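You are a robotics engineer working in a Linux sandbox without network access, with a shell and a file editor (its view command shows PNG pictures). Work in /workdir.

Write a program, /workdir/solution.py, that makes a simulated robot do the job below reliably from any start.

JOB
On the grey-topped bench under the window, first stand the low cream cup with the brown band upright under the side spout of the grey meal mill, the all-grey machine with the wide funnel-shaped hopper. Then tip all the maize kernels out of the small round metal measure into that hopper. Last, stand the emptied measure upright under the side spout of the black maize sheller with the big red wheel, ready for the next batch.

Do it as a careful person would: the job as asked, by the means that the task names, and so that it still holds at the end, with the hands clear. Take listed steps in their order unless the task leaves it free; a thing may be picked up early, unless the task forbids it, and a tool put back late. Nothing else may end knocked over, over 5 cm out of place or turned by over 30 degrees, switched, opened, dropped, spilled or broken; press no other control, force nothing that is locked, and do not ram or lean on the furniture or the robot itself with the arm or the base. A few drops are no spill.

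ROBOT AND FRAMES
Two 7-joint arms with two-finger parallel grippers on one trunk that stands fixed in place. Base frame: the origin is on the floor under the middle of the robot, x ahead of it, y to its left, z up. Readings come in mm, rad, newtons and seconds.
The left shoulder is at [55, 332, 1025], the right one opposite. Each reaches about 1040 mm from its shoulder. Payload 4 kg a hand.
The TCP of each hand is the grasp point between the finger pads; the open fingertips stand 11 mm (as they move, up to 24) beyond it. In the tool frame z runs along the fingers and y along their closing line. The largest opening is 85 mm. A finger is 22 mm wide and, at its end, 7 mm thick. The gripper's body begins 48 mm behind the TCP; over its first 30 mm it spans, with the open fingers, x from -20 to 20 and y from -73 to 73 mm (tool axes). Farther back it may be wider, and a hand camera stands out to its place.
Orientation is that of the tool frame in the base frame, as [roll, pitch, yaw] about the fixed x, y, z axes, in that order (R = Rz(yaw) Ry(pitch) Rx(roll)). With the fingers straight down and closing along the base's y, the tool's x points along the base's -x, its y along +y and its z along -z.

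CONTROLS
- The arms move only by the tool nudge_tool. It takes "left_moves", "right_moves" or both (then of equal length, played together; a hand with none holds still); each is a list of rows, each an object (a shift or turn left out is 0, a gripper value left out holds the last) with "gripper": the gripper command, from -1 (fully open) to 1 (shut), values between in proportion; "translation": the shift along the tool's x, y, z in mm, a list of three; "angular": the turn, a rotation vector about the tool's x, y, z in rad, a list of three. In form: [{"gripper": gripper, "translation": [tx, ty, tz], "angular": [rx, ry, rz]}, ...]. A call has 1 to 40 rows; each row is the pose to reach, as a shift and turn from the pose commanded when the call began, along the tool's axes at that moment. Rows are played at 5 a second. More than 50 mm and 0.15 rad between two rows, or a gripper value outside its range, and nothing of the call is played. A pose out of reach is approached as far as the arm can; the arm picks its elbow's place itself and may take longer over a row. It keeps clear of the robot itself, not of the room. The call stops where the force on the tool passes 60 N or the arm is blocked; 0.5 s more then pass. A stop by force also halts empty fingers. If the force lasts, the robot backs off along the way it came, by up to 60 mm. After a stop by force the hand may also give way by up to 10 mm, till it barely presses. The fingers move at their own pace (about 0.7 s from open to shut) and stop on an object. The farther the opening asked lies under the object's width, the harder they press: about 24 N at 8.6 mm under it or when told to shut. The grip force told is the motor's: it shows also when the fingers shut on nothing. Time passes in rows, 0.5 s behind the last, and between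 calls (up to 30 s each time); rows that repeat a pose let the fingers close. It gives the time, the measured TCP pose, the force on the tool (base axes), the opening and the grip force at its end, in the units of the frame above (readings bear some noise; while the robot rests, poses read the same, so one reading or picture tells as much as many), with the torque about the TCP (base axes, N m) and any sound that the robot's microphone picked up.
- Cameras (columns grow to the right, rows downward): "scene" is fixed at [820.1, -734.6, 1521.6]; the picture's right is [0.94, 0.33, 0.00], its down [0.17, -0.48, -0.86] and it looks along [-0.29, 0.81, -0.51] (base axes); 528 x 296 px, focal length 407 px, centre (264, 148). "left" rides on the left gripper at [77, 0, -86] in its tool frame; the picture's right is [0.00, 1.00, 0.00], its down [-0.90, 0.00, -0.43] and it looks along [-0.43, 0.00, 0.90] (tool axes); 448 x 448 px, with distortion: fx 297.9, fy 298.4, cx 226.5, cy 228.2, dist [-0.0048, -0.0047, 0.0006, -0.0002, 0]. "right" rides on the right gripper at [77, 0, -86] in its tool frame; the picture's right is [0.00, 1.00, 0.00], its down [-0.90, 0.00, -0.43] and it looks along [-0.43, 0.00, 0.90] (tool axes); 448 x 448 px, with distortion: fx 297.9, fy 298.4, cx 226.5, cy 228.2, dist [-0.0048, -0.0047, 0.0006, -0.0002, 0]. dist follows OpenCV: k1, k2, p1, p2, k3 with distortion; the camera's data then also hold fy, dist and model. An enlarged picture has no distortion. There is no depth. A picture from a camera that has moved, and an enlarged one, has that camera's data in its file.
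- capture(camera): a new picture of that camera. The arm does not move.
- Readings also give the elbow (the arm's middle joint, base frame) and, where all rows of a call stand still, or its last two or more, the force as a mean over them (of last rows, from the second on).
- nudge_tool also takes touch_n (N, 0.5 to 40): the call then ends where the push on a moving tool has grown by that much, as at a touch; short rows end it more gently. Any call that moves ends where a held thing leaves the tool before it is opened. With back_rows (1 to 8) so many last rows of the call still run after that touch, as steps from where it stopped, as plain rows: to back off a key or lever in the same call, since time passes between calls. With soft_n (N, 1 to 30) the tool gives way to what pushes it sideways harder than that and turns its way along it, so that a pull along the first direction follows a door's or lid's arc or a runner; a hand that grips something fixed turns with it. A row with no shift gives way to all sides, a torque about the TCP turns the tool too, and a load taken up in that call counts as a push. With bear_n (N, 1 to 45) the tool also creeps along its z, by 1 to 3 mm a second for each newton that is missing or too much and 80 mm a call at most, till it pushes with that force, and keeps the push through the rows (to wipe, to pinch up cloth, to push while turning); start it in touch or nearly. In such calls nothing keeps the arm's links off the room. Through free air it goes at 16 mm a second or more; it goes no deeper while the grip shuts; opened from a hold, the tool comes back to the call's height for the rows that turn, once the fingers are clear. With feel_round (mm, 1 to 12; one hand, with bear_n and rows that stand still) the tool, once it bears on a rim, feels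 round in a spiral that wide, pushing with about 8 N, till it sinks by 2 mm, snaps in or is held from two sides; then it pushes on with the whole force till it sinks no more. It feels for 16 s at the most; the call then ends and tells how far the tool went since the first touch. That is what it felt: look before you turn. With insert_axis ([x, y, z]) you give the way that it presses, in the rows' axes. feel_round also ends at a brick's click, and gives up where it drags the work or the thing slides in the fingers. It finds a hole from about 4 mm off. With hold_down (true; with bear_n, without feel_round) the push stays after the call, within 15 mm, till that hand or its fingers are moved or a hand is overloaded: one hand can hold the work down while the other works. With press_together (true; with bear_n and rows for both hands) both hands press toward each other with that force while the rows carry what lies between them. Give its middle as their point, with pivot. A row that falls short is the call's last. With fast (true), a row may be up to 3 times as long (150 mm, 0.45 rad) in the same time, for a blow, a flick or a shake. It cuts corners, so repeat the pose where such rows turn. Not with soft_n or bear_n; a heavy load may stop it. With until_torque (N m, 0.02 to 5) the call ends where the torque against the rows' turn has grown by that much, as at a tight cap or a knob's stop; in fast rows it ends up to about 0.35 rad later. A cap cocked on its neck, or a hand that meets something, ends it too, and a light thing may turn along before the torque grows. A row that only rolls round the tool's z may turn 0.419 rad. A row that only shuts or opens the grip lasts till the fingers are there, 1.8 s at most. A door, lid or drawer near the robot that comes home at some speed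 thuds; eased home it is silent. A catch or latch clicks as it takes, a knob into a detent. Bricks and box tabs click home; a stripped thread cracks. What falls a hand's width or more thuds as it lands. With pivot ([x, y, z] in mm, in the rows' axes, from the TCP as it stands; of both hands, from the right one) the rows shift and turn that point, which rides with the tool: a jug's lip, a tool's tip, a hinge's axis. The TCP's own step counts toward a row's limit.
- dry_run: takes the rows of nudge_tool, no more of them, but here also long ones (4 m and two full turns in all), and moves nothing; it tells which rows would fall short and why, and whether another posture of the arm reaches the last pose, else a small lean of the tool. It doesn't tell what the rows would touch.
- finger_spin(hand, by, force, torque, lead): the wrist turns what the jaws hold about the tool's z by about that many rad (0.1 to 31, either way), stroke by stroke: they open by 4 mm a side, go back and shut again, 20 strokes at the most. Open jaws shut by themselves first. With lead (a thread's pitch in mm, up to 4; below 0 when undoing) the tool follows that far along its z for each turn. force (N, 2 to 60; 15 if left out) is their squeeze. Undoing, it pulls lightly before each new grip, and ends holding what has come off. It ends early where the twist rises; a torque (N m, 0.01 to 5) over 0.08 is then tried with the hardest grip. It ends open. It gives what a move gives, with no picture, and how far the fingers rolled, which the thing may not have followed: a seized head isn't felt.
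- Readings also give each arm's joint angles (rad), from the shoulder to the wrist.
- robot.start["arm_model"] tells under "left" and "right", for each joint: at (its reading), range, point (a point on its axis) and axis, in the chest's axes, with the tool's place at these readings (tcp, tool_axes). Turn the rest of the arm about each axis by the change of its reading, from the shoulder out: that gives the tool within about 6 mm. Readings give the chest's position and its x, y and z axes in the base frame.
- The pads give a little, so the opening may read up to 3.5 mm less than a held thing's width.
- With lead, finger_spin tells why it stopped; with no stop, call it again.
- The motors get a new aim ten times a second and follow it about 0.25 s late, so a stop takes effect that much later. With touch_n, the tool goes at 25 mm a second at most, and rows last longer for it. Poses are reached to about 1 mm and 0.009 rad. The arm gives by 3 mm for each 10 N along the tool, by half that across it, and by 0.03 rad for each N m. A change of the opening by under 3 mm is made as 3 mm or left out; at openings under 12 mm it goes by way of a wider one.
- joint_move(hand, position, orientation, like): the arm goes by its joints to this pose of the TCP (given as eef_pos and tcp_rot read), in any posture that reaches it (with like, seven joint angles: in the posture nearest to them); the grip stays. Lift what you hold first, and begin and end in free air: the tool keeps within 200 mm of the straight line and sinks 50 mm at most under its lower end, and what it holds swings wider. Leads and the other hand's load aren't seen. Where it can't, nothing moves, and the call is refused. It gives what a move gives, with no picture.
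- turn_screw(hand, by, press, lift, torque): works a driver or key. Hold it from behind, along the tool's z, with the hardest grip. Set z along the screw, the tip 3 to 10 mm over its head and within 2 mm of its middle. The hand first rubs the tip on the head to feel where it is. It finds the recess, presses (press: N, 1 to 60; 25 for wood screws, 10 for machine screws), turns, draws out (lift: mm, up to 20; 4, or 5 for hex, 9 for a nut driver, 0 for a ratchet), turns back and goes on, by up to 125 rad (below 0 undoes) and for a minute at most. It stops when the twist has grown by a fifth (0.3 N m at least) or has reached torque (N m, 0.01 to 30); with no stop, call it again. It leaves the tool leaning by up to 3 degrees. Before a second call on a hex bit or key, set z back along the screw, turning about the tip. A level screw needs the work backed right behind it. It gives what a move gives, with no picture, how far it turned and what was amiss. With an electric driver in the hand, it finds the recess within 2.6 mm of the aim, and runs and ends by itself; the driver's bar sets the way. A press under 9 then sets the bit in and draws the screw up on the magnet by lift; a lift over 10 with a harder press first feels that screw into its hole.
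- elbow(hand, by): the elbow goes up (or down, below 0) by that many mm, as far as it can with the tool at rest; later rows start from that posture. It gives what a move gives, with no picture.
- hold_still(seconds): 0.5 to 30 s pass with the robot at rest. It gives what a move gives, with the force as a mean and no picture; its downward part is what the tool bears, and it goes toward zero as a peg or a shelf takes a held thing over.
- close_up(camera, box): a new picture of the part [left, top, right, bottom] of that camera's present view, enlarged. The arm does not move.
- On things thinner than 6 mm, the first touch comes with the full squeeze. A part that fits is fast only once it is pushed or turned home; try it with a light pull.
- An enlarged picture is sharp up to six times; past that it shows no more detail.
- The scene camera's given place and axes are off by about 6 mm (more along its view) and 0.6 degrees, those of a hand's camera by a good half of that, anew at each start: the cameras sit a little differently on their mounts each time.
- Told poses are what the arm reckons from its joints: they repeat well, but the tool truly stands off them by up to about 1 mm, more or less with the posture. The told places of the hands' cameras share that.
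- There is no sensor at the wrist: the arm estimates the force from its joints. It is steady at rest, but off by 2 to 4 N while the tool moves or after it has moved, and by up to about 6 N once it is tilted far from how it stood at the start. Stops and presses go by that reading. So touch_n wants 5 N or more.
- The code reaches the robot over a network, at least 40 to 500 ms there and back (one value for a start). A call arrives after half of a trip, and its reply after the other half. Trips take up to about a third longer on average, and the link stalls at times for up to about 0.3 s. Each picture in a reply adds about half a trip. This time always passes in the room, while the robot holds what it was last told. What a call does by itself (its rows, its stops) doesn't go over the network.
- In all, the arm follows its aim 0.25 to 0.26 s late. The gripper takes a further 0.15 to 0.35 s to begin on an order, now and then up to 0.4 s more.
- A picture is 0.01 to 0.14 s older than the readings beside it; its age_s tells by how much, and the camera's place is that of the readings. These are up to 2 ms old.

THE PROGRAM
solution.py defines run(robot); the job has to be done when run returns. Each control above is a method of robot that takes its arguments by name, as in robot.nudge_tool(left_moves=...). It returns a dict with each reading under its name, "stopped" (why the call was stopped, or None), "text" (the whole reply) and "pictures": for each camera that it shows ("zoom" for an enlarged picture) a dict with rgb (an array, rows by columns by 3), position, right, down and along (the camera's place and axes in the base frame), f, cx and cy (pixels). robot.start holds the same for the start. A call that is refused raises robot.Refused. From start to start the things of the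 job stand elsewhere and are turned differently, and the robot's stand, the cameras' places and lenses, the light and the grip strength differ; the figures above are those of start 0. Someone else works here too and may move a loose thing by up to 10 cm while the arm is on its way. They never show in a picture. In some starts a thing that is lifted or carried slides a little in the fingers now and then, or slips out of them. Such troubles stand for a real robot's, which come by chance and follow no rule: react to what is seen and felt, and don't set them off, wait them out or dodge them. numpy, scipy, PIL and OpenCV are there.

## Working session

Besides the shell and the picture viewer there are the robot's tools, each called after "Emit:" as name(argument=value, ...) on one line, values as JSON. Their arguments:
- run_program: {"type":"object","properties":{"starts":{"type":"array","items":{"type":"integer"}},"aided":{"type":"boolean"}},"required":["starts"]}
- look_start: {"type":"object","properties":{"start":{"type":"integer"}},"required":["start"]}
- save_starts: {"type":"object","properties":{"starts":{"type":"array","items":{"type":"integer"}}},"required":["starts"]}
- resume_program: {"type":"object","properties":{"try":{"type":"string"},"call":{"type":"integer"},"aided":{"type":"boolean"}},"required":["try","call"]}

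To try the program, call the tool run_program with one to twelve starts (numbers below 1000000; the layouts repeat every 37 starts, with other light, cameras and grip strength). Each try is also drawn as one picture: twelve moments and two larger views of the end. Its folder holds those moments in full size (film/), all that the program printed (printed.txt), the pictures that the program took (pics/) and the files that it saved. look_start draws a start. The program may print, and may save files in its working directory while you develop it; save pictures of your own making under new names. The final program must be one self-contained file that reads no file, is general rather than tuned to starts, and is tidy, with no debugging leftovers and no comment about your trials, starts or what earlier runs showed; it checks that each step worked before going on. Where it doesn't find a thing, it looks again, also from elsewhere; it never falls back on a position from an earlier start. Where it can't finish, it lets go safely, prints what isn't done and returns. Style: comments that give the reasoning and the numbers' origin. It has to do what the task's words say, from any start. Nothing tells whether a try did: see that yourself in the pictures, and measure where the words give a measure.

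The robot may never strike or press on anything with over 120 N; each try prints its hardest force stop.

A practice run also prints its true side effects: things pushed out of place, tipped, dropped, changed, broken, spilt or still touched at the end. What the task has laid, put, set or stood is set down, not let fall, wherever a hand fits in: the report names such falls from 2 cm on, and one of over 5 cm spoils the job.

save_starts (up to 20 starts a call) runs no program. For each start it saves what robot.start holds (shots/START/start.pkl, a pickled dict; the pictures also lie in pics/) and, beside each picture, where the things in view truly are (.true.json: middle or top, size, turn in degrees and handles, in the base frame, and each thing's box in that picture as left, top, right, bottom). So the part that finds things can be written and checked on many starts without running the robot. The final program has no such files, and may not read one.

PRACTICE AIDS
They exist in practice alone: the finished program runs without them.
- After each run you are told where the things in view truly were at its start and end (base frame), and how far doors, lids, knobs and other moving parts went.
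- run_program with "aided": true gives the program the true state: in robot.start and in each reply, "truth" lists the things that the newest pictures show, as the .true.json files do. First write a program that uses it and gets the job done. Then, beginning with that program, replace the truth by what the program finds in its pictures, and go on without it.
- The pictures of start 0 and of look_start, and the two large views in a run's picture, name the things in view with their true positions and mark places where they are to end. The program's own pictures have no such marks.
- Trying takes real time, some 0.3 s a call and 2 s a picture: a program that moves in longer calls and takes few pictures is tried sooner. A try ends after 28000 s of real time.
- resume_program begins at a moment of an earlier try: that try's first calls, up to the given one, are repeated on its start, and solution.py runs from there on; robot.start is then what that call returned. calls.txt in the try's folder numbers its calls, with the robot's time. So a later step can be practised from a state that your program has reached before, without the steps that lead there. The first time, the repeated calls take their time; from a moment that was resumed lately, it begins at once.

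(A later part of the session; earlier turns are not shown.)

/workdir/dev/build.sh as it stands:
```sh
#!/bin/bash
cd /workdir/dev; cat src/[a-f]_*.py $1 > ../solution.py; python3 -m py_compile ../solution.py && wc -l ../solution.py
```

```bash
cd /workdir/dev; sed -n 1,330p src/f_job.py
```

```text
# ------------------------------------------------------------------------------------------------
# Doing the job
# ------------------------------------------------------------------------------------------------
class Setback(Exception):
    """A step didn't go as planned; looking again and planning anew may mend it."""


class NoWay(Setback):
    """The arm can't get there."""


class Replan(Setback):
    """Nothing went wrong, but the rest of the step has to be planned from how things are now."""


class Arm:
    """One arm with its hand and the hand's camera."""

    def __init__(self, robot, hand):
        self.robot, self.hand, self.chain = robot, hand, Chain(robot.start, hand)
        self.read(robot.start)
        self.home = self.q
        self.hold = None
        self.camera_error = None

    def read(self, reply):
        self.q = np.array(reply[f'{self.hand}_joint angles'])
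        self.pos = np.array(reply[f'{self.hand}_eef_pos'])
        self.rot = Rotation.from_euler('xyz', reply[f'{self.hand}_tcp_rot']).as_matrix()
        self.opening = reply[f'{self.hand}_grip_width']

    def check(self, reply, may_touch=False):
        self.read(reply)
        if self.hold is not None and not self.grips():
            raise Setback(f'the {self.hold.vessel.name} has slipped out of the fingers')
        if reply['stopped'] and not may_touch:
            raise Setback(reply['stopped'])
        return reply['stopped'] is not None

    def grips(self):
        """Whether there is a wall between the shut fingers: it keeps them 3 to 13 mm apart."""
        return 0.8 < self.opening < 18

    def go(self, q, halvings=4):
        """Moves straight by the joints, in halves where the robot wouldn't make the move as it is.

        It tends to refuse a move, or to end it in another posture, if the elbow sinks by 60 mm or more.
        """
        elbow = self.chain.frames(np.linspace(self.q, q, 5))[0][:, 3, 2]
        if elbow[0] - elbow.min() < 40 or not halvings:
            pos, rot = self.chain.pose(q)
            with suppress(self.robot.Refused):
                self.check(self.robot.joint_move(hand=self.hand, position=pos.tolist(), like=q.tolist(),
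                                                 orientation=Rotation.from_matrix(rot).as_euler('xyz').tolist()))
                if np.abs(self.q - q).max() > 0.7:
                    raise Setback('the arm took another posture than the planned one')
                return
        if not halvings:
            raise Setback('the robot refuses a move')
        for part in ((self.q + q) / 2, q):
            self.go(part, halvings - 1)

    def slide(self, shift, step=12, touch=None):
        """Moves the tool in a straight line. With `touch` it stops at that force, and tells if it did."""
        rows = np.linspace(0, shift @ self.rot, min(int(np.linalg.norm(shift) / step) + 2, 41))[1:]
        moves = {f'{self.hand}_moves': [{'translation': row.tolist()} for row in rows]}
        limit = {} if touch is None else {'touch_n': touch}
        return self.check(self.robot.nudge_tool(**moves, **limit), may_touch=touch is not None)

    def grip(self, opening):
        self.read(self.robot.nudge_tool(**{f'{self.hand}_moves': [{'gripper': 1 - 2 * opening / FULL_OPENING}]}))

    def picture(self):
        return self.robot.capture(camera=self.hand)['pictures'][self.hand]

    def held_at(self):
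        """Where the middle of the held vessel's base is."""
        return self.pos + self.rot @ self.hold.foot


# In bench axes: where a vessel might stand, the open stretch behind the machines, and more to look at.
BENCH_PLACES = grid(np.arange(-150, 392, 4.0), np.arange(-250, 620, 4.0), BENCH_TOP)
OPEN_STRETCH = grid(np.linspace(60, 360, 4), np.linspace(30, 450, 4), BENCH_TOP + 65).reshape(-1, 3)
PATCHES = np.array([(u, v, BENCH_TOP) for u, v in ((270, 120), (200, -120), (-20, 130), (200, 480), (-40, -130))])
NEARBY = grid(np.arange(-21, 22, 3.0), np.arange(-21, 22, 3.0), 0.0)
SURE_FIT, LIKELY_FIT = 0.62, 0.38       # a rim anywhere (clutter reaches 0.58), and a rim where one is expected
# A spout is 20 mm across and the narrower mouth 76 mm, so all falls in up to 28 mm off the spout's axis.
# A vessel is put right from 15 mm on, provided that it can be taken again.
WELL_UNDER, STILL_UNDER = 15.0, 26.0


class Job:
    def __init__(self, robot):
        self.robot, self.fixtures = robot, Fixtures()
        self.arms = {hand: Arm(robot, hand) for hand in ('left', 'right')}
        self.arm = self.arms['left']    # the arm at work; the other stays where it started
        self.bench = None
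        self.things = {}                # each vessel as it was last seen or set down
        self.doubted = {CUP, MEASURE}   # those that have to be seen before the job goes on
        self.leeway = {CUP: WELL_UNDER, MEASURE: WELL_UNDER}
        self.leniency = 0               # mm of the usual clearance that are given up for want of any plan
        self.plan = None
        self.poured = False             # the measure was seen empty after a pour
        self.kernels_seen = False       # in the hopper
        self.dropped = False            # the measure has slipped out and not been set down since
        self.spilt = False              # it fell over before it was empty
        self.bite = None                # how far the fingertips reach under the held vessel's rim
        self.opening_taken = None       # the fingers' opening when they took the held vessel
        self.opening_seen = None        # and at the last look at it
        self.mishaps = 0                # setbacks since the held vessel was taken
        self.regrips = 0

    # -- Moving ------------------------------------------------------------------------------------
    def space(self, arm, loose, hold=None):
        other = next(other for other in self.arms.values() if other is not arm)
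        parked = parked_balls(other.chain, other.home)
        return Space(arm.chain, self.fixtures, self.bench, loose, parked, hold, self.leniency)

    def others(self, vessel):
        return [thing for thing in self.things.values() if thing.vessel is not vessel]

    def travel(self, goals):
        """Takes the arm to the first of these postures to which there is a free way; returns its index."""
        arm = self.arm
        if arm.hold is None and abs(arm.opening - OPENING) > 5:
            arm.grip(OPENING)
        if arm.hold is not None and arm.held_at()[2] < BENCH_TOP + LIFT - 3:    # it has slid down
            arm.slide(UP * (BENCH_TOP + LIFT - arm.held_at()[2]), touch=15)
        space = self.space(arm, self.others(arm.hold and arm.hold.vessel), arm.hold)
        # Until a hand's camera has seen the bench, its place may be 40 mm off.
        measured = any(each.camera_error is not None for each in self.arms.values())
        for index, goal in enumerate(goals):
            way = find_route(space, arm.q, goal, WIDE_GAP if measured else WIDE_GAP + 40, low=arm.hold is not None)
            if way is not None:
                self.follow(way, space)
                return index
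        raise NoWay('there is no free way for the arm')

    def follow(self, way, space):
        arm = self.arm
        for before, q in zip([arm.q] + way, way):
            # Where two joints' axes line up the arm may share a turn between them in its own way.
            planned, actual = (space.gap(np.linspace(start, q, 16)).min() for start in (before, arm.q))
            if actual < min(planned - 4, 0.6 * planned, 20):
                raise Replan
            arm.go(q)
            # A vessel that slides changes how much of its curved wall lies between the pads.
            if arm.hold is not None and abs(arm.opening - self.opening_seen) > 0.7 and self.look_at_hold() > 5:
                raise Replan

    def use(self, hand):
        if self.arm.hand != hand and np.abs(self.arm.q - self.arm.home).max() > 0.1:
            self.travel([self.arm.home])
        self.arm = self.arms[hand]
        if self.arm.camera_error is None:
            self.survey()

    # -- Looking -----------------------------------------------------------------------------------
    def view(self, picture=None):
        view = View(picture or self.arm.picture(), self.arm.camera_error)
        view.hide_fingers(self.arm.opening)
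        view.hide_machines(self.bench, self.fixtures)
        return view

    def look_at(self, targets, distances, slant, earlier):
        """A picture of the targets, taken from another place and with another turn than the earlier ones."""
        arm = self.arm
        for widened in np.linspace(slant, 0.95, 3):     # near the end of its reach, an arm has to look aslant
            options = lookouts(self.space(arm, self.others(None)), targets, distances, widened)
            if len(options.q) > 100:
                break
        pos, rot = arm.chain.pose(options.q)
        worth = options.value - effort(arm.q, options.q) + 150 * options.detail
        for picture in earlier:
            apart = np.linalg.norm(pos + rot @ CAMERA_PLACE - picture['position'], axis=1)
            worth -= 40 * np.maximum(rot[:, :, 1] @ picture['right'], -0.3) + 30 * np.maximum(1 - apart / 200, 0)
        self.travel(options.q[unlike(worth, options.q, 3)])
        arm.grip(FULL_OPENING)
        return arm.picture()

    def find_bench(self):
        """The bench's rough place from the scene camera; failing that, from the raised hands as well."""
        bench, score = rough_bench(View(self.robot.capture(camera='scene')['pictures']['scene']))
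        if score < 2.4:     # the bench scores 2.5 to 4, chance likenesses up to 2.35
            for arm in self.arms.values():
                arm.slide(UP * (1330 - arm.pos[2]), step=30)
                arm.home = arm.q
            pictures = [self.robot.capture(camera=name)['pictures'][name] for name in ('scene', 'left', 'right')]
            bench, score = max((rough_bench(View(picture)) for picture in pictures), key=lambda pair: pair[1])
        self.bench = bench

    def survey(self):
        """Two views of the bench fix its place and the camera's error, and mostly show both vessels."""
        front = [(BENCH_FRONT, v, BENCH_TOP) for v in (100, 250)]
        targets = self.bench.to_base(np.r_[HOPPER_RIM[::4] + 5 * UP, INLET_RIM[::4] + 5 * UP, OPEN_STRETCH, front])
        pictures = []
        for slant in (0.45, 0.7):
            pictures.append(self.look_at(targets, (480, 620), slant, pictures))
        views = [View(picture) for picture in pictures]
        for view in views:
            view.hide_fingers(FULL_OPENING)
        bench, error, fit = fine_bench(views, self.bench)
        if fit < 0.3:
            raise Setback('the mill and the sheller are not where they seemed to be')
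        self.bench, self.arm.camera_error = bench, error
        for picture in pictures:
            self.note(self.view(picture))

    def room_for(self, vessel):
        """Which of the bench's places are free for it. Shade inside the cup can pass for the measure."""
        room = self.fixtures.distance(BENCH_PLACES + 30 * UP) > 25
        if vessel is MEASURE and CUP in self.things:
            room &= np.linalg.norm(self.bench.to_base(BENCH_PLACES) - self.things[CUP].foot, axis=-1) > 65
        return room

    def note(self, view, lost=None):
        """Takes the doubted vessels' places from a view, as far as it shows them.

        Unless it is `lost`, a vessel is sought only as far from its last place as somebody may have moved it.
        """
        places = self.bench.to_base(BENCH_PLACES)
        steep = unit(view.eye - places)[..., 2] > 0.55      # seen flatter, any two lines may pass for a rim
        for vessel in (CUP,) if self.dropped else (CUP, MEASURE):
            if vessel not in self.doubted:
                continue
            last, room = self.things.get(vessel), self.room_for(vessel) & steep
            if last is not None and vessel is not lost:
                room &= np.linalg.norm(places - last.foot, axis=-1) < 135
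            fit, foot = find_vessel(view, vessel, places, room=room)
            if fit < SURE_FIT:
                fit, foot = (0, None) if last is None else find_vessel(view, vessel, on_bench(last.foot) + NEARBY)
                if fit < (SURE_FIT + LIKELY_FIT) / 2:
                    continue
            thing = Placed(vessel, foot)
            if vessel is CUP:
                signs = handle_signs(view, foot)
                if signs.max() > 0.45:      # the handle gives 0.5 to 0.9, other things up to 0.4
                    thing.handle = HANDLE_WAYS[signs.argmax()]
                elif last is not None and np.linalg.norm(foot - last.foot) < 15:
                    thing.handle = last.handle
                if MEASURE in self.things and np.linalg.norm(foot - self.things[MEASURE].foot) < 40:
                    del self.things[MEASURE]
                    self.doubted.add(MEASURE)
            elif shows_kernels(view, foot + UP * vessel.height, vessel.radius):
                self.poured = False
            self.things[vessel] = thing
            if vessel is MEASURE or thing.handle is not None:
                self.doubted.remove(vessel)

    def note_dropped(self, views):
        """Takes the place of a measure that has slipped out, and may have fallen over, from several views."""
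        # Along the bench's front, its edge and the cranks make too many lines.
        room = self.room_for(MEASURE) & (BENCH_PLACES[..., 0] > BENCH_FRONT + 75)
        thing = find_dropped(views, self.bench.to_base(BENCH_PLACES[::2, ::2]), room[::2, ::2])
        if thing is not None:
            self.things[MEASURE] = thing
            self.doubted.remove(MEASURE)
            self.spilt |= not (thing.upright or self.poured)

    def search(self):
        """Looks for a doubted vessel: from several sides where it was last, then all over the bench."""
        vessel, pictures = CUP if CUP in self.doubted else MEASURE, []
        middles = [None] * 3 + list(self.bench.to_base(PATCHES)) + [None]
        rings = np.concatenate([circle(radius, 8)[1:] for radius in (40, 55, 130)]) + UP * vessel.height
        for middle in middles:
            if middle is None and vessel not in self.things:
                continue
            targets = rings + (on_bench(self.things[vessel].foot) if middle is None else middle)
            targets = targets[self.fixtures.distance(self.bench.from_base(targets)) > 5]
            try:
                pictures.append(self.look_at(targets, (280, 480), 0.85, pictures[-2:] if middle is None else []))
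            except NoWay:
                continue
            self.note(self.view(pictures[-1]), None if middle is None else vessel)
            if vessel is MEASURE and self.dropped and len(pictures) % 3 == 0:
                self.note_dropped([self.view(picture) for picture in pictures])
            if vessel not in self.doubted:
                return
        self.dropped = False    # the next round trusts single views again, which see into more corners
        self.use('left' if self.arm.hand == 'right' else 'right')
        raise Setback(f'the {vessel.name} is not to be seen on the bench')

    def look_at_hold(self):
        """Corrects the hold by how far the vessel has slid or swung in the fingers; returns the change."""
        arm, taken = self.arm, self.plan.hold
        self.opening_seen = arm.opening
        rim = rim_of(taken.vessel) @ taken.axes.T + taken.foot
        shift, swing, fit = find_shift(self.view(), rim, arm.pos, arm.rot)
        if fit < 0.42:      # too much of the rim is hidden to tell
            return 0
        self.bite = taken.vessel.height - (swing.inv().apply(FINGERTIP - shift) - taken.foot) @ taken.axes[:, 2]
        # A swing is 10 degrees at most; the vessel is carried on as it is, and only its middle is put right.
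        middle = taken.foot + taken.axes[:, 2] * taken.vessel.height / 2
        before, arm.hold = arm.hold, replace(taken, foot=taken.foot + swing.apply(middle) + shift - middle)
        return np.linalg.norm(arm.hold.foot - before.foot)

    def hold_is_poor(self):
        """Whether so little of the wall is left between the pads that the vessel should be taken anew.

        A fresh pinch is 17 mm deep or more. It is the wall's curve that keeps the pads apart, so the opening
        shrinks as the wall slides out. After three fresh pinches, another promises no more than this one.
        """
        poor = self.regrips < 3 and (self.bite < 8 or self.arm.opening < self.opening_taken / 2)
        self.regrips += poor
        return poor

    def look_into_hopper(self):
        throat = self.hopper() - 60 * UP
        view = View(self.look_at(throat + circle(20, 8)[1:] + 30 * UP, (250, 400), 0.35, []), self.arm.camera_error)
        return shows_kernels(view, throat, 35)

    # -- Choosing ----------------------------------------------------------------------------------
    def goal(self, vessel):
        return self.bench.to_base((*vessel.spout, BENCH_TOP))

    def hopper(self):
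        return self.bench.to_base(UP * HOPPER_RIM_Z)

    def in_place(self, vessel):
        thing = self.things.get(vessel)
        return thing is not None and np.linalg.norm(thing.foot - self.goal(vessel)) < self.leeway[vessel]

    def plans(self, thing, loose, aside=None):
        """Workable plans, best first, for a vessel's step of the job, or for standing it `aside`."""
        pour = thing.vessel is MEASURE and aside is None and not self.poured
        goal, plans = self.goal(thing.vessel) if aside is None else aside, []
        for hand, arm in self.arms.items():
            plans += plans_for(hand, arm.q, partial(self.space, arm, loose), thing, goal, self.hopper() if pour else None)
```

```bash
cd /workdir/dev; sed -n 331,612p src/f_job.py; cat src/z_debug.py
```

```text
        for plan in sorted(plans, key=lambda plan: -plan.value - 5 * (plan.hand == self.arm.hand))[:6]:
            arm = self.arms[plan.hand]
            first, last = (shifted(arm.chain, plan.stops[k], LIFT * UP) for k in (0, -1))
            stops = [first, *plan.stops[1:-1], last]
            if all(find_route(self.space(arm, loose, plan.hold), a, b) for a, b in zip(stops, stops[1:])):
                yield plan

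    def free_places(self, loose):
        """Places on the open bench with room all round, those in the gap between the machines first."""
        places = grid(np.arange(40, 301, 65.0), np.arange(-70, 321, 65.0), BENCH_TOP).reshape(-1, 3)
        places = places[self.fixtures.distance(places + 50 * UP) > 90]
        places = self.bench.to_base(places[np.argsort(np.linalg.norm(places[:, :2] - (150, 125), axis=1))])
        return [place for place in places if all(np.linalg.norm(place - thing.foot) > 150 for thing in loose)]

    def choose(self, vessel):
        """The next move for this vessel's step of the job.

        A hold that can take it from a tight place may not fit under the spout, or the other vessel may be
        in the way. Then one of them is first stood aside, where a direct plan is known to follow.
        """
        thing, (other,) = self.things[vessel], self.others(vessel)
        for plan in self.plans(thing, [other]):
            return plan
        if self.leeway[vessel] < np.linalg.norm(thing.foot - self.goal(vessel)) < STILL_UNDER:
            self.leeway[vessel] = STILL_UNDER + 2
            raise Replan
        if not self.in_place(other.vessel) and any(self.plans(thing, [])):
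            for place in self.free_places([thing, other]):
                if any(self.plans(thing, [replace(other, foot=place)])):
                    for plan in self.plans(other, [thing], place):
                        return plan
        for place in self.free_places([other])[:8]:
            for plan in islice(self.plans(thing, [other], place), 2):
                if any(self.plans(plan.result, [other])):
                    return plan
        if not thing.upright and self.turn_round(thing, [other]):
            raise Replan
        if not self.leniency:
            self.leniency = LEAST_GAP
            raise Replan
        raise Setback(f'neither arm can take the {vessel.name} to its place')

    def turnings(self, thing, loose):
        """Ways to lay the lying measure where its wall can be pinched: hand, hold, postures and result."""
        for (hand, arm), lean in product(self.arms.items(), np.radians([100, 85, 120, 70, 140])):
            laden = self.space(arm, loose, clasp(lean))
            picks = clasp_options(laden, thing)
            for i, place, way in product(picks.ranked(arm.q, 1), self.free_places(loose), around(12)):
                result = lying_measure(place, way)
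                lays = clasp_options(laden, result)
                if len(lays.q) and any(self.plans(result, loose)):
                    route = find_route(laden, picks.q[i], lays.q[lays.ranked(picks.q[i])[0]])
                    if route is not None:
                        yield hand, laden.hold, [picks.q[i], *route], result

    # -- Handling ----------------------------------------------------------------------------------
    def pick(self):
        """Pinches the planned vessel's wall and lifts it, after a last look from just above its rim."""
        arm, hold, q = self.arm, self.plan.hold, self.plan.stops[0]
        vessel, thing, (pos, rot) = hold.vessel, self.things[hold.vessel], arm.chain.pose(q)
        self.travel([shifted(arm.chain, q, rot @ hold.lead())])
        self.doubted.add(vessel)
        planned = pos + rot @ hold.foot
        fit, foot = find_vessel(self.view(), vessel, planned + NEARBY, thing.axes)
        # Far and near views agree within 7 mm. If not, it has been moved, and may be turned or moving still.
        if fit < LIKELY_FIT or np.linalg.norm(foot - planned) > 14:
            raise Setback(f'the {vessel.name} is no longer where it stood')
        thing.foot, pos = foot, pos + foot - planned
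        if self.space(arm, self.others(vessel)).gap(shifted(arm.chain, q, foot - planned))[0] < LEAST_GAP - 3:
            raise Setback(f'the {vessel.name} stands where this hold has no room')
        arm.slide(pos + rot @ hold.lead() - arm.pos)
        if arm.slide(pos - arm.pos, touch=10):
            raise Setback(f'the fingers met something on their way round the wall of the {vessel.name}')
        arm.grip(0)
        if not arm.grips():
            arm.grip(OPENING)
            raise Setback(f'the fingers missed the wall of the {vessel.name}')
        arm.hold, self.bite, self.opening_taken, self.mishaps = hold, np.inf, arm.opening, 0
        self.doubted.remove(vessel)
        arm.slide(LIFT * UP)
        self.look_at_hold()
        if thing.upright and self.hold_is_poor():
            self.let_go()
            raise Setback(f'the {vessel.name} slid in the fingers and was set down again')

    def turn_round(self, thing, loose):
        """Lays a fallen measure, whose mouth no hand can get at, another way round; tells if it could."""
        for hand, hold, route, result in self.turnings(thing, loose):
            self.use(hand)
            self.travel(route[:1])
            self.doubted.add(MEASURE)
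            arm, down = self.arm, HOVER * hold.axes[:, 0]
            arm.grip(FULL_OPENING)
            try:
                if arm.slide(arm.rot @ down, step=4, touch=10):
                    raise Setback('the fingers did not pass round the lying measure')
                arm.grip(0)
                arm.slide(arm.rot @ -down)
                for q in route[1:]:
                    arm.go(q)
                self.things[MEASURE] = result
                arm.slide(arm.rot @ down - 5 * UP, step=4, touch=6)
            finally:
                arm.grip(FULL_OPENING)
                arm.slide(arm.rot @ -down, touch=20)
            return True
        return False

    def pour(self):
        """Tips the held measure out over the hopper, rights it, and looks whether it is empty."""
        arm = self.arm
        for again in (False, True):
            options = pour_options(self.space(arm, self.others(MEASURE), arm.hold), self.hopper())
            best = options.ranked(arm.q)
            steps = options.detail[best[self.travel(options.q[best])]]
            if again or self.look_at_hold() < 5:
                break
        if self.hold_is_poor():
            self.set_aside()
            raise Setback('the measure slid in the fingers and was set down again')
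        reached = 0
        try:
            for reached, q in enumerate(steps[1:], 1):
                arm.go(q)
            arm.check(self.robot.hold_still(seconds=1))
        finally:
            for q in steps[:reached][::-1]:
                arm.go(q)
        self.look_at_hold()
        self.poured = not shows_kernels(self.view(), arm.held_at() + UP * MEASURE.height, MEASURE.radius)
        if not self.poured:
            raise Setback('kernels are left in the measure')

    def place(self, goal):
        """Carries the held vessel to `goal`, lowers it till it stands, lets go, and looks at it."""
        arm, vessel = self.arm, self.arm.hold.vessel
        empty = self.space(arm, self.others(vessel))
        for hold in (arm.hold, self.plan.hold):     # the second, should the first leave the hand no room
            options = pinch_options(empty, self.space(arm, empty.loose, hold), hold, goal)
            if hold.handle is not None:
                options.value += handle_room(empty, goal, hold.handle + options.detail)
            best = options.ranked(arm.q)
            if best:
                break
        arm.hold = hold
        self.travel([shifted(arm.chain, q, LIFT * UP) for q in options.q[best]])
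        self.look_at_hold()
        across = (goal - arm.held_at()) * (1, 1, 0)
        if empty.gap(shifted(arm.chain, arm.q, across - LIFT * UP))[0] > LEAST_GAP - 2:
            arm.slide(across)
        self.let_go()
        fit, foot = find_vessel(self.view(), vessel, self.things[vessel].foot + NEARBY)
        if fit < LIKELY_FIT:
            self.doubted.add(vessel)
        else:
            self.things[vessel].foot = foot

    def let_go(self):
        """Lowers the held vessel onto the bench by touch, opens the fingers and draws them out."""
        arm = self.arm
        # The force reading drifts by some newtons, so a touch well above the bench is tried again, harder.
        # If that stops too, the vessel may have slid down unseen, but by no more than the pinch is deep.
        for touch, early in ((6, 12), (10, 26)):
            arm.slide(UP * (BENCH_TOP - 10 - arm.held_at()[2]), step=4, touch=touch)
            if arm.held_at()[2] < BENCH_TOP + early:
                break
        else:
            raise Setback(f'the {arm.hold.vessel.name} met something above the bench')
        ahead = arm.rot @ arm.hold.axes[:, 0]
        self.things[arm.hold.vessel] = arm.hold.placed(on_bench(arm.held_at()), np.arctan2(ahead[1], ahead[0]))
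        self.dropped &= arm.hold.vessel is not MEASURE
        arm.hold = None
        arm.grip(OPENING)
        arm.slide(arm.rot @ self.plan.hold.lead())
        self.leniency = 0

    def set_aside(self):
        """Stands the held vessel on the nearest free place that the arm can reach."""
        places = self.free_places(self.others(self.arm.hold.vessel))
        for place in sorted(places, key=lambda place: np.linalg.norm(place - self.arm.held_at())):
            if self.arm.hold is not None:
                with suppress(Setback):
                    self.place(place)

    def recover(self):
        """After a setback: goes on with a vessel that is still held, or gets the empty hand clear.

        At the second setback with one hold, the vessel is stood aside to be taken another way.
        """
        arm = self.arm
        if arm.hold is not None:
            arm.grip(0)
            if arm.grips():
                self.mishaps += 1
                if self.mishaps >= 2:
                    self.set_aside()
                return
            self.things[arm.hold.vessel] = Placed(arm.hold.vessel, on_bench(arm.held_at()))
            self.doubted.add(arm.hold.vessel)
            self.dropped |= arm.hold.vessel is MEASURE
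            arm.hold = None
        self.doubted |= {vessel for vessel in (CUP, MEASURE) if not self.in_place(vessel)}
        if self.plan is not None and arm.pos[2] < BENCH_TOP + 90:
            ways = np.array([arm.rot @ self.plan.hold.lead(), 30 * UP])
            gaps = self.space(arm, []).gap(np.array([shifted(arm.chain, arm.q, way) for way in ways]))
            arm.slide(ways[0] if gaps[0] > min(gaps[1], LEAST_GAP) else ways[1], touch=20)

    # -- The order of things -----------------------------------------------------------------------
    def undone(self):
        """The steps of the job that aren't known to be done, in their order."""
        steps = {'stand the cup under the spout of the mill': self.in_place(CUP) and CUP not in self.doubted,
                 'tip the kernels into the hopper': self.poured,
                 'stand the measure under the spout of the sheller':
                     self.in_place(MEASURE) and MEASURE not in self.doubted and self.arm.hold is None}
        return [step for step, done in steps.items() if not done]

    def advance(self):
        """Does the next thing that is due."""
        if not self.things and self.arm.camera_error is None:
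            self.find_bench()
            middle = self.bench.to_base(OPEN_STRETCH.mean(0))
            self.use(min(self.arms, key=lambda hand: np.linalg.norm(self.arms[hand].chain.shoulder - middle)))
        elif self.arm.camera_error is None:
            self.survey()
        elif self.arm.hold is not None:
            if self.plan.pours and not self.poured:
                self.pour()
            self.place(self.plan.result.foot)
        elif self.doubted:
            self.search()
        else:
            self.plan = self.choose(MEASURE if self.in_place(CUP) else CUP)
            self.use(self.plan.hand)
            self.pick()

    def last_look(self):
        """Looks at all three results, as the hand or somebody else may have moved a vessel since."""
        self.kernels_seen = self.look_into_hopper()
        self.doubted = {CUP, MEASURE}
        while self.doubted:
            self.search()

    def withdraw(self):
        """Stands down whatever is still held and takes the arm back to where it started."""
        if self.arm.hold is not None:
            self.set_aside()
        if self.arm.hold is None and self.bench is not None:
            self.travel([self.arm.home])


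def run(robot):
    job, setbacks, checked = Job(robot), 0, False
    # A plain run takes five or six rounds; the limits only end one that gets nowhere.
    for _ in range(80):
        if setbacks == 15 or (checked and not job.undone()):
            break
        try:
            if job.undone():
                checked = False
                job.advance()
            else:
                job.last_look()
                checked = True
        except Replan:
            continue
        except (Setback, robot.Refused) as trouble:
            print(f'Setback: {trouble}.')
            setbacks += 1
            with suppress(Setback, robot.Refused):
                job.recover()
    for _ in range(3):
        with suppress(Setback, robot.Refused):
            job.withdraw()
            break
    if job.spilt:
        print('The measure fell over before it was empty; the kernels that it spilt are not in the hopper.')
    if job.undone():
        print('Not done: ' + '; '.join(job.undone()) + '.')
    elif not job.kernels_seen:
        print('Both vessels are in place and the measure is empty, but no kernels were seen in the hopper.')
    elif not job.spilt:
        print('The job is done.')


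import time as _time
def _wrap(cls,name,after):
    f=getattr(cls,name)
    def g(self,*a,**k):
        t=_time.time(); r=f(self,*a,**k); after(self,a,r,_time.time()-t); return r
    setattr(cls,name,g)
def _b(j,p): return np.round(j.bench.from_base(p)[:2]).astype(int).tolist()
def _things(j): return ' '.join(f"{t.vessel.name[0]}{_b(j,t.foot)}{'' if t.handle is None else int(np.degrees(wrap(t.handle-j.bench.yaw)))}{'' if t.upright else 'L%d'%np.degrees(wrap(np.arctan2(*t.axes[1::-1,2])-j.bench.yaw))}{'?' if t.vessel in j.doubted else ''}".replace(' ','') for t in j.things.values())
_T=[0]
_wrap(Arm,'read',lambda s,a,r,t:_T.__setitem__(0,a[0].get('time',0)))
_F=[]
def _p(*a):
    _F.append(' '.join(map(str,(f'{_T[0]:4.0f}',*a))))
    if _J and type(_J[0].robot).__name__=='Fake': print(_F[-1])
    else: open('dbg.txt','w').write('\n'.join(_F)+'\n')
_wrap(Job,'survey',lambda s,a,r,t:_p('survey',s.arm.hand,_things(s)))
_wrap(Job,'search',lambda s,a,r,t:_p('search',_things(s)))
_wrap(Job,'choose',lambda s,a,r,t:_p('choose',r.hold.vessel.name,r.hand,'lean',round(np.degrees(np.arccos(-r.hold.axes[2,2]))),'to',_b(s,r.result.foot),'val',round(r.value),f'{t:.0f}s'))
_wrap(Job,'look_at_hold',lambda s,a,r,t:(r==0 or r>3) and _p('  hold',np.round(s.arm.hold.foot-s.plan.hold.foot).astype(int),f'bite {s.bite:.0f}' if r else 'unseen'))
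_wrap(Job,'place',lambda s,a,r,t:_p('placed',_things(s)))
_wrap(Setback,'__init__',lambda s,a,r,t:type(_J[0].robot).__name__!='Fake' and _p('SETBACK',str(a[0])[:70] if a else 'replan'))
_W=[0]
def _w(s,a,r,t):
    if getattr(s,'hold',None) is not None and abs(s.opening-_W[0])>0.6: _p('    w',_W[0],'>',s.opening,'z',round(s.held_at()[2]-800))
    _W[0]=s.opening
_wrap(Arm,'read',_w)
import pickle as _pk
_LOG=[]; _J=[]
class _Spy:
    def __init__(s,r): s.r=r
    def __getattr__(s,n): return getattr(s.r,n)
    def joint_move(s,**k):
        j=_J[0]; a=j.arms[k['hand']]; e=dict(t=_T[0],t1=_T[0],hand=a.hand,q0=a.q,q1=a.q,q=np.array(k['like']),hold=a.hold and (a.hold.vessel.name,a.hold.foot,a.hold.axes,a.hold.handle),bench=(j.bench.x,j.bench.y,j.bench.yaw),things=[(t.vessel.name,t.foot,t.handle) for t in j.things.values()])
        try:
            r=s.r.joint_move(**k); e.update(q1=np.array(r[a.hand+'_joint angles']),t1=r['time'],w=r[a.hand+'_grip_width'])
            if r['stopped']: e['err']=r['stopped']
            return r
        except Exception as x: e['err']=str(x); _p('refused'); raise
        finally:
            _LOG.append(e)
            if type(s.r).__name__!='Fake': _pk.dump(_LOG,open('log.pkl','wb'))
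def _init(s,a,r,t):
    _J.append(s)
    for x in s.arms.values(): x.robot=_Spy(x.robot)
_wrap(Job,'__init__',_init)
_wrap(Job,'turn_round',lambda s,a,r,t:_p('turned',s.arm.hand,_things(s)))
```

```bash
cd /workdir/dev; ./build.sh src/z_debug.py; cat res.py; cat lg.py
```

```text
1727 ../solution.py
"""end errors from the pasted truth are not on disk; show compact debug of runs"""
import sys,re
for r in sys.argv[1:]:
    t=open(r+'/dbg.txt').read(); w=[float(x) for x in re.findall(r'w [\d.]+ > ([\d.]+)',t) if float(x)>0]; b=[int(x) for x in re.findall(r'bite (-?\d+)',t)]
    print(r[-12:],'minw',min(w,default='-'),'bite',min(b,default='-'),'unseen',t.count('unseen'),'refused',t.count('refused'),'searches',t.count('search'),'|','; '.join(re.sub(r' *\d+ choose |lean |to \[0, (-118|250)\] |val | \d+s$|sure|eft|ight','',l) for l in t.split('\n') if 'choose' in l))
from env import *
from p5 import FX
import sys,re
def load(run):
    s=int(re.search(r'start(\d+)',run).group(1)); st=start(s%37); ch={h:Chain(st,h) for h in('left','right')}; L=pickle.load(open(run+'/log.pkl','rb'))
    for e in L:
        o='left' if e['hand']=='right' else 'right'; V={'cup':CUP,'measure':MEASURE}; H=e['hold'] and Hold(V[e['hold'][0]],*e['hold'][1:])
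        e['sp']=Space(ch[e['hand']],FX,Bench(*e['bench']),[Placed(V[n],f,h) for n,f,h in e['things'] if not H or n!=H.vessel.name],parked_balls(ch[o],np.array(st[o+'_joint angles'])),H); e['ch']=ch[e['hand']]
    return L
if __name__=='__main__':
  for run in sys.argv[1:]:
    for e in load(run):
        dev=np.abs(e['q1']-e['q']).max(); dur=e['t1']-e['t']; exp=1+np.abs(e['q']-e['q0']).max()/.32
        g=e['sp'].gap(np.linspace(e['q0'],e['q1'],12))
        if 'err' in e or dev>.27 or g.min()<4 or dur>exp+1.5 and np.abs(e['q']-e['q0']).max()>.75:
            print(run[-12:],f"t{e['t']:.0f} {e['hand'][0]} {e['hold'] and e['hold'][0]} dur {dur:.1f}/{exp:.1f} dev {dev:.2f} gap {g[0]:.0f}/{g.min():.0f}/{g[-1]:.0f} slack {e['ch'].slack(e['q']):.2f} {e.get('err','')[:50]}")
            if dev>.27 and 'err' not in e: print('     ',e['q0'],'\n     ',e['q'],'\n     ',e['q1'] if 'no way' not in e.get('err','') else '')
```

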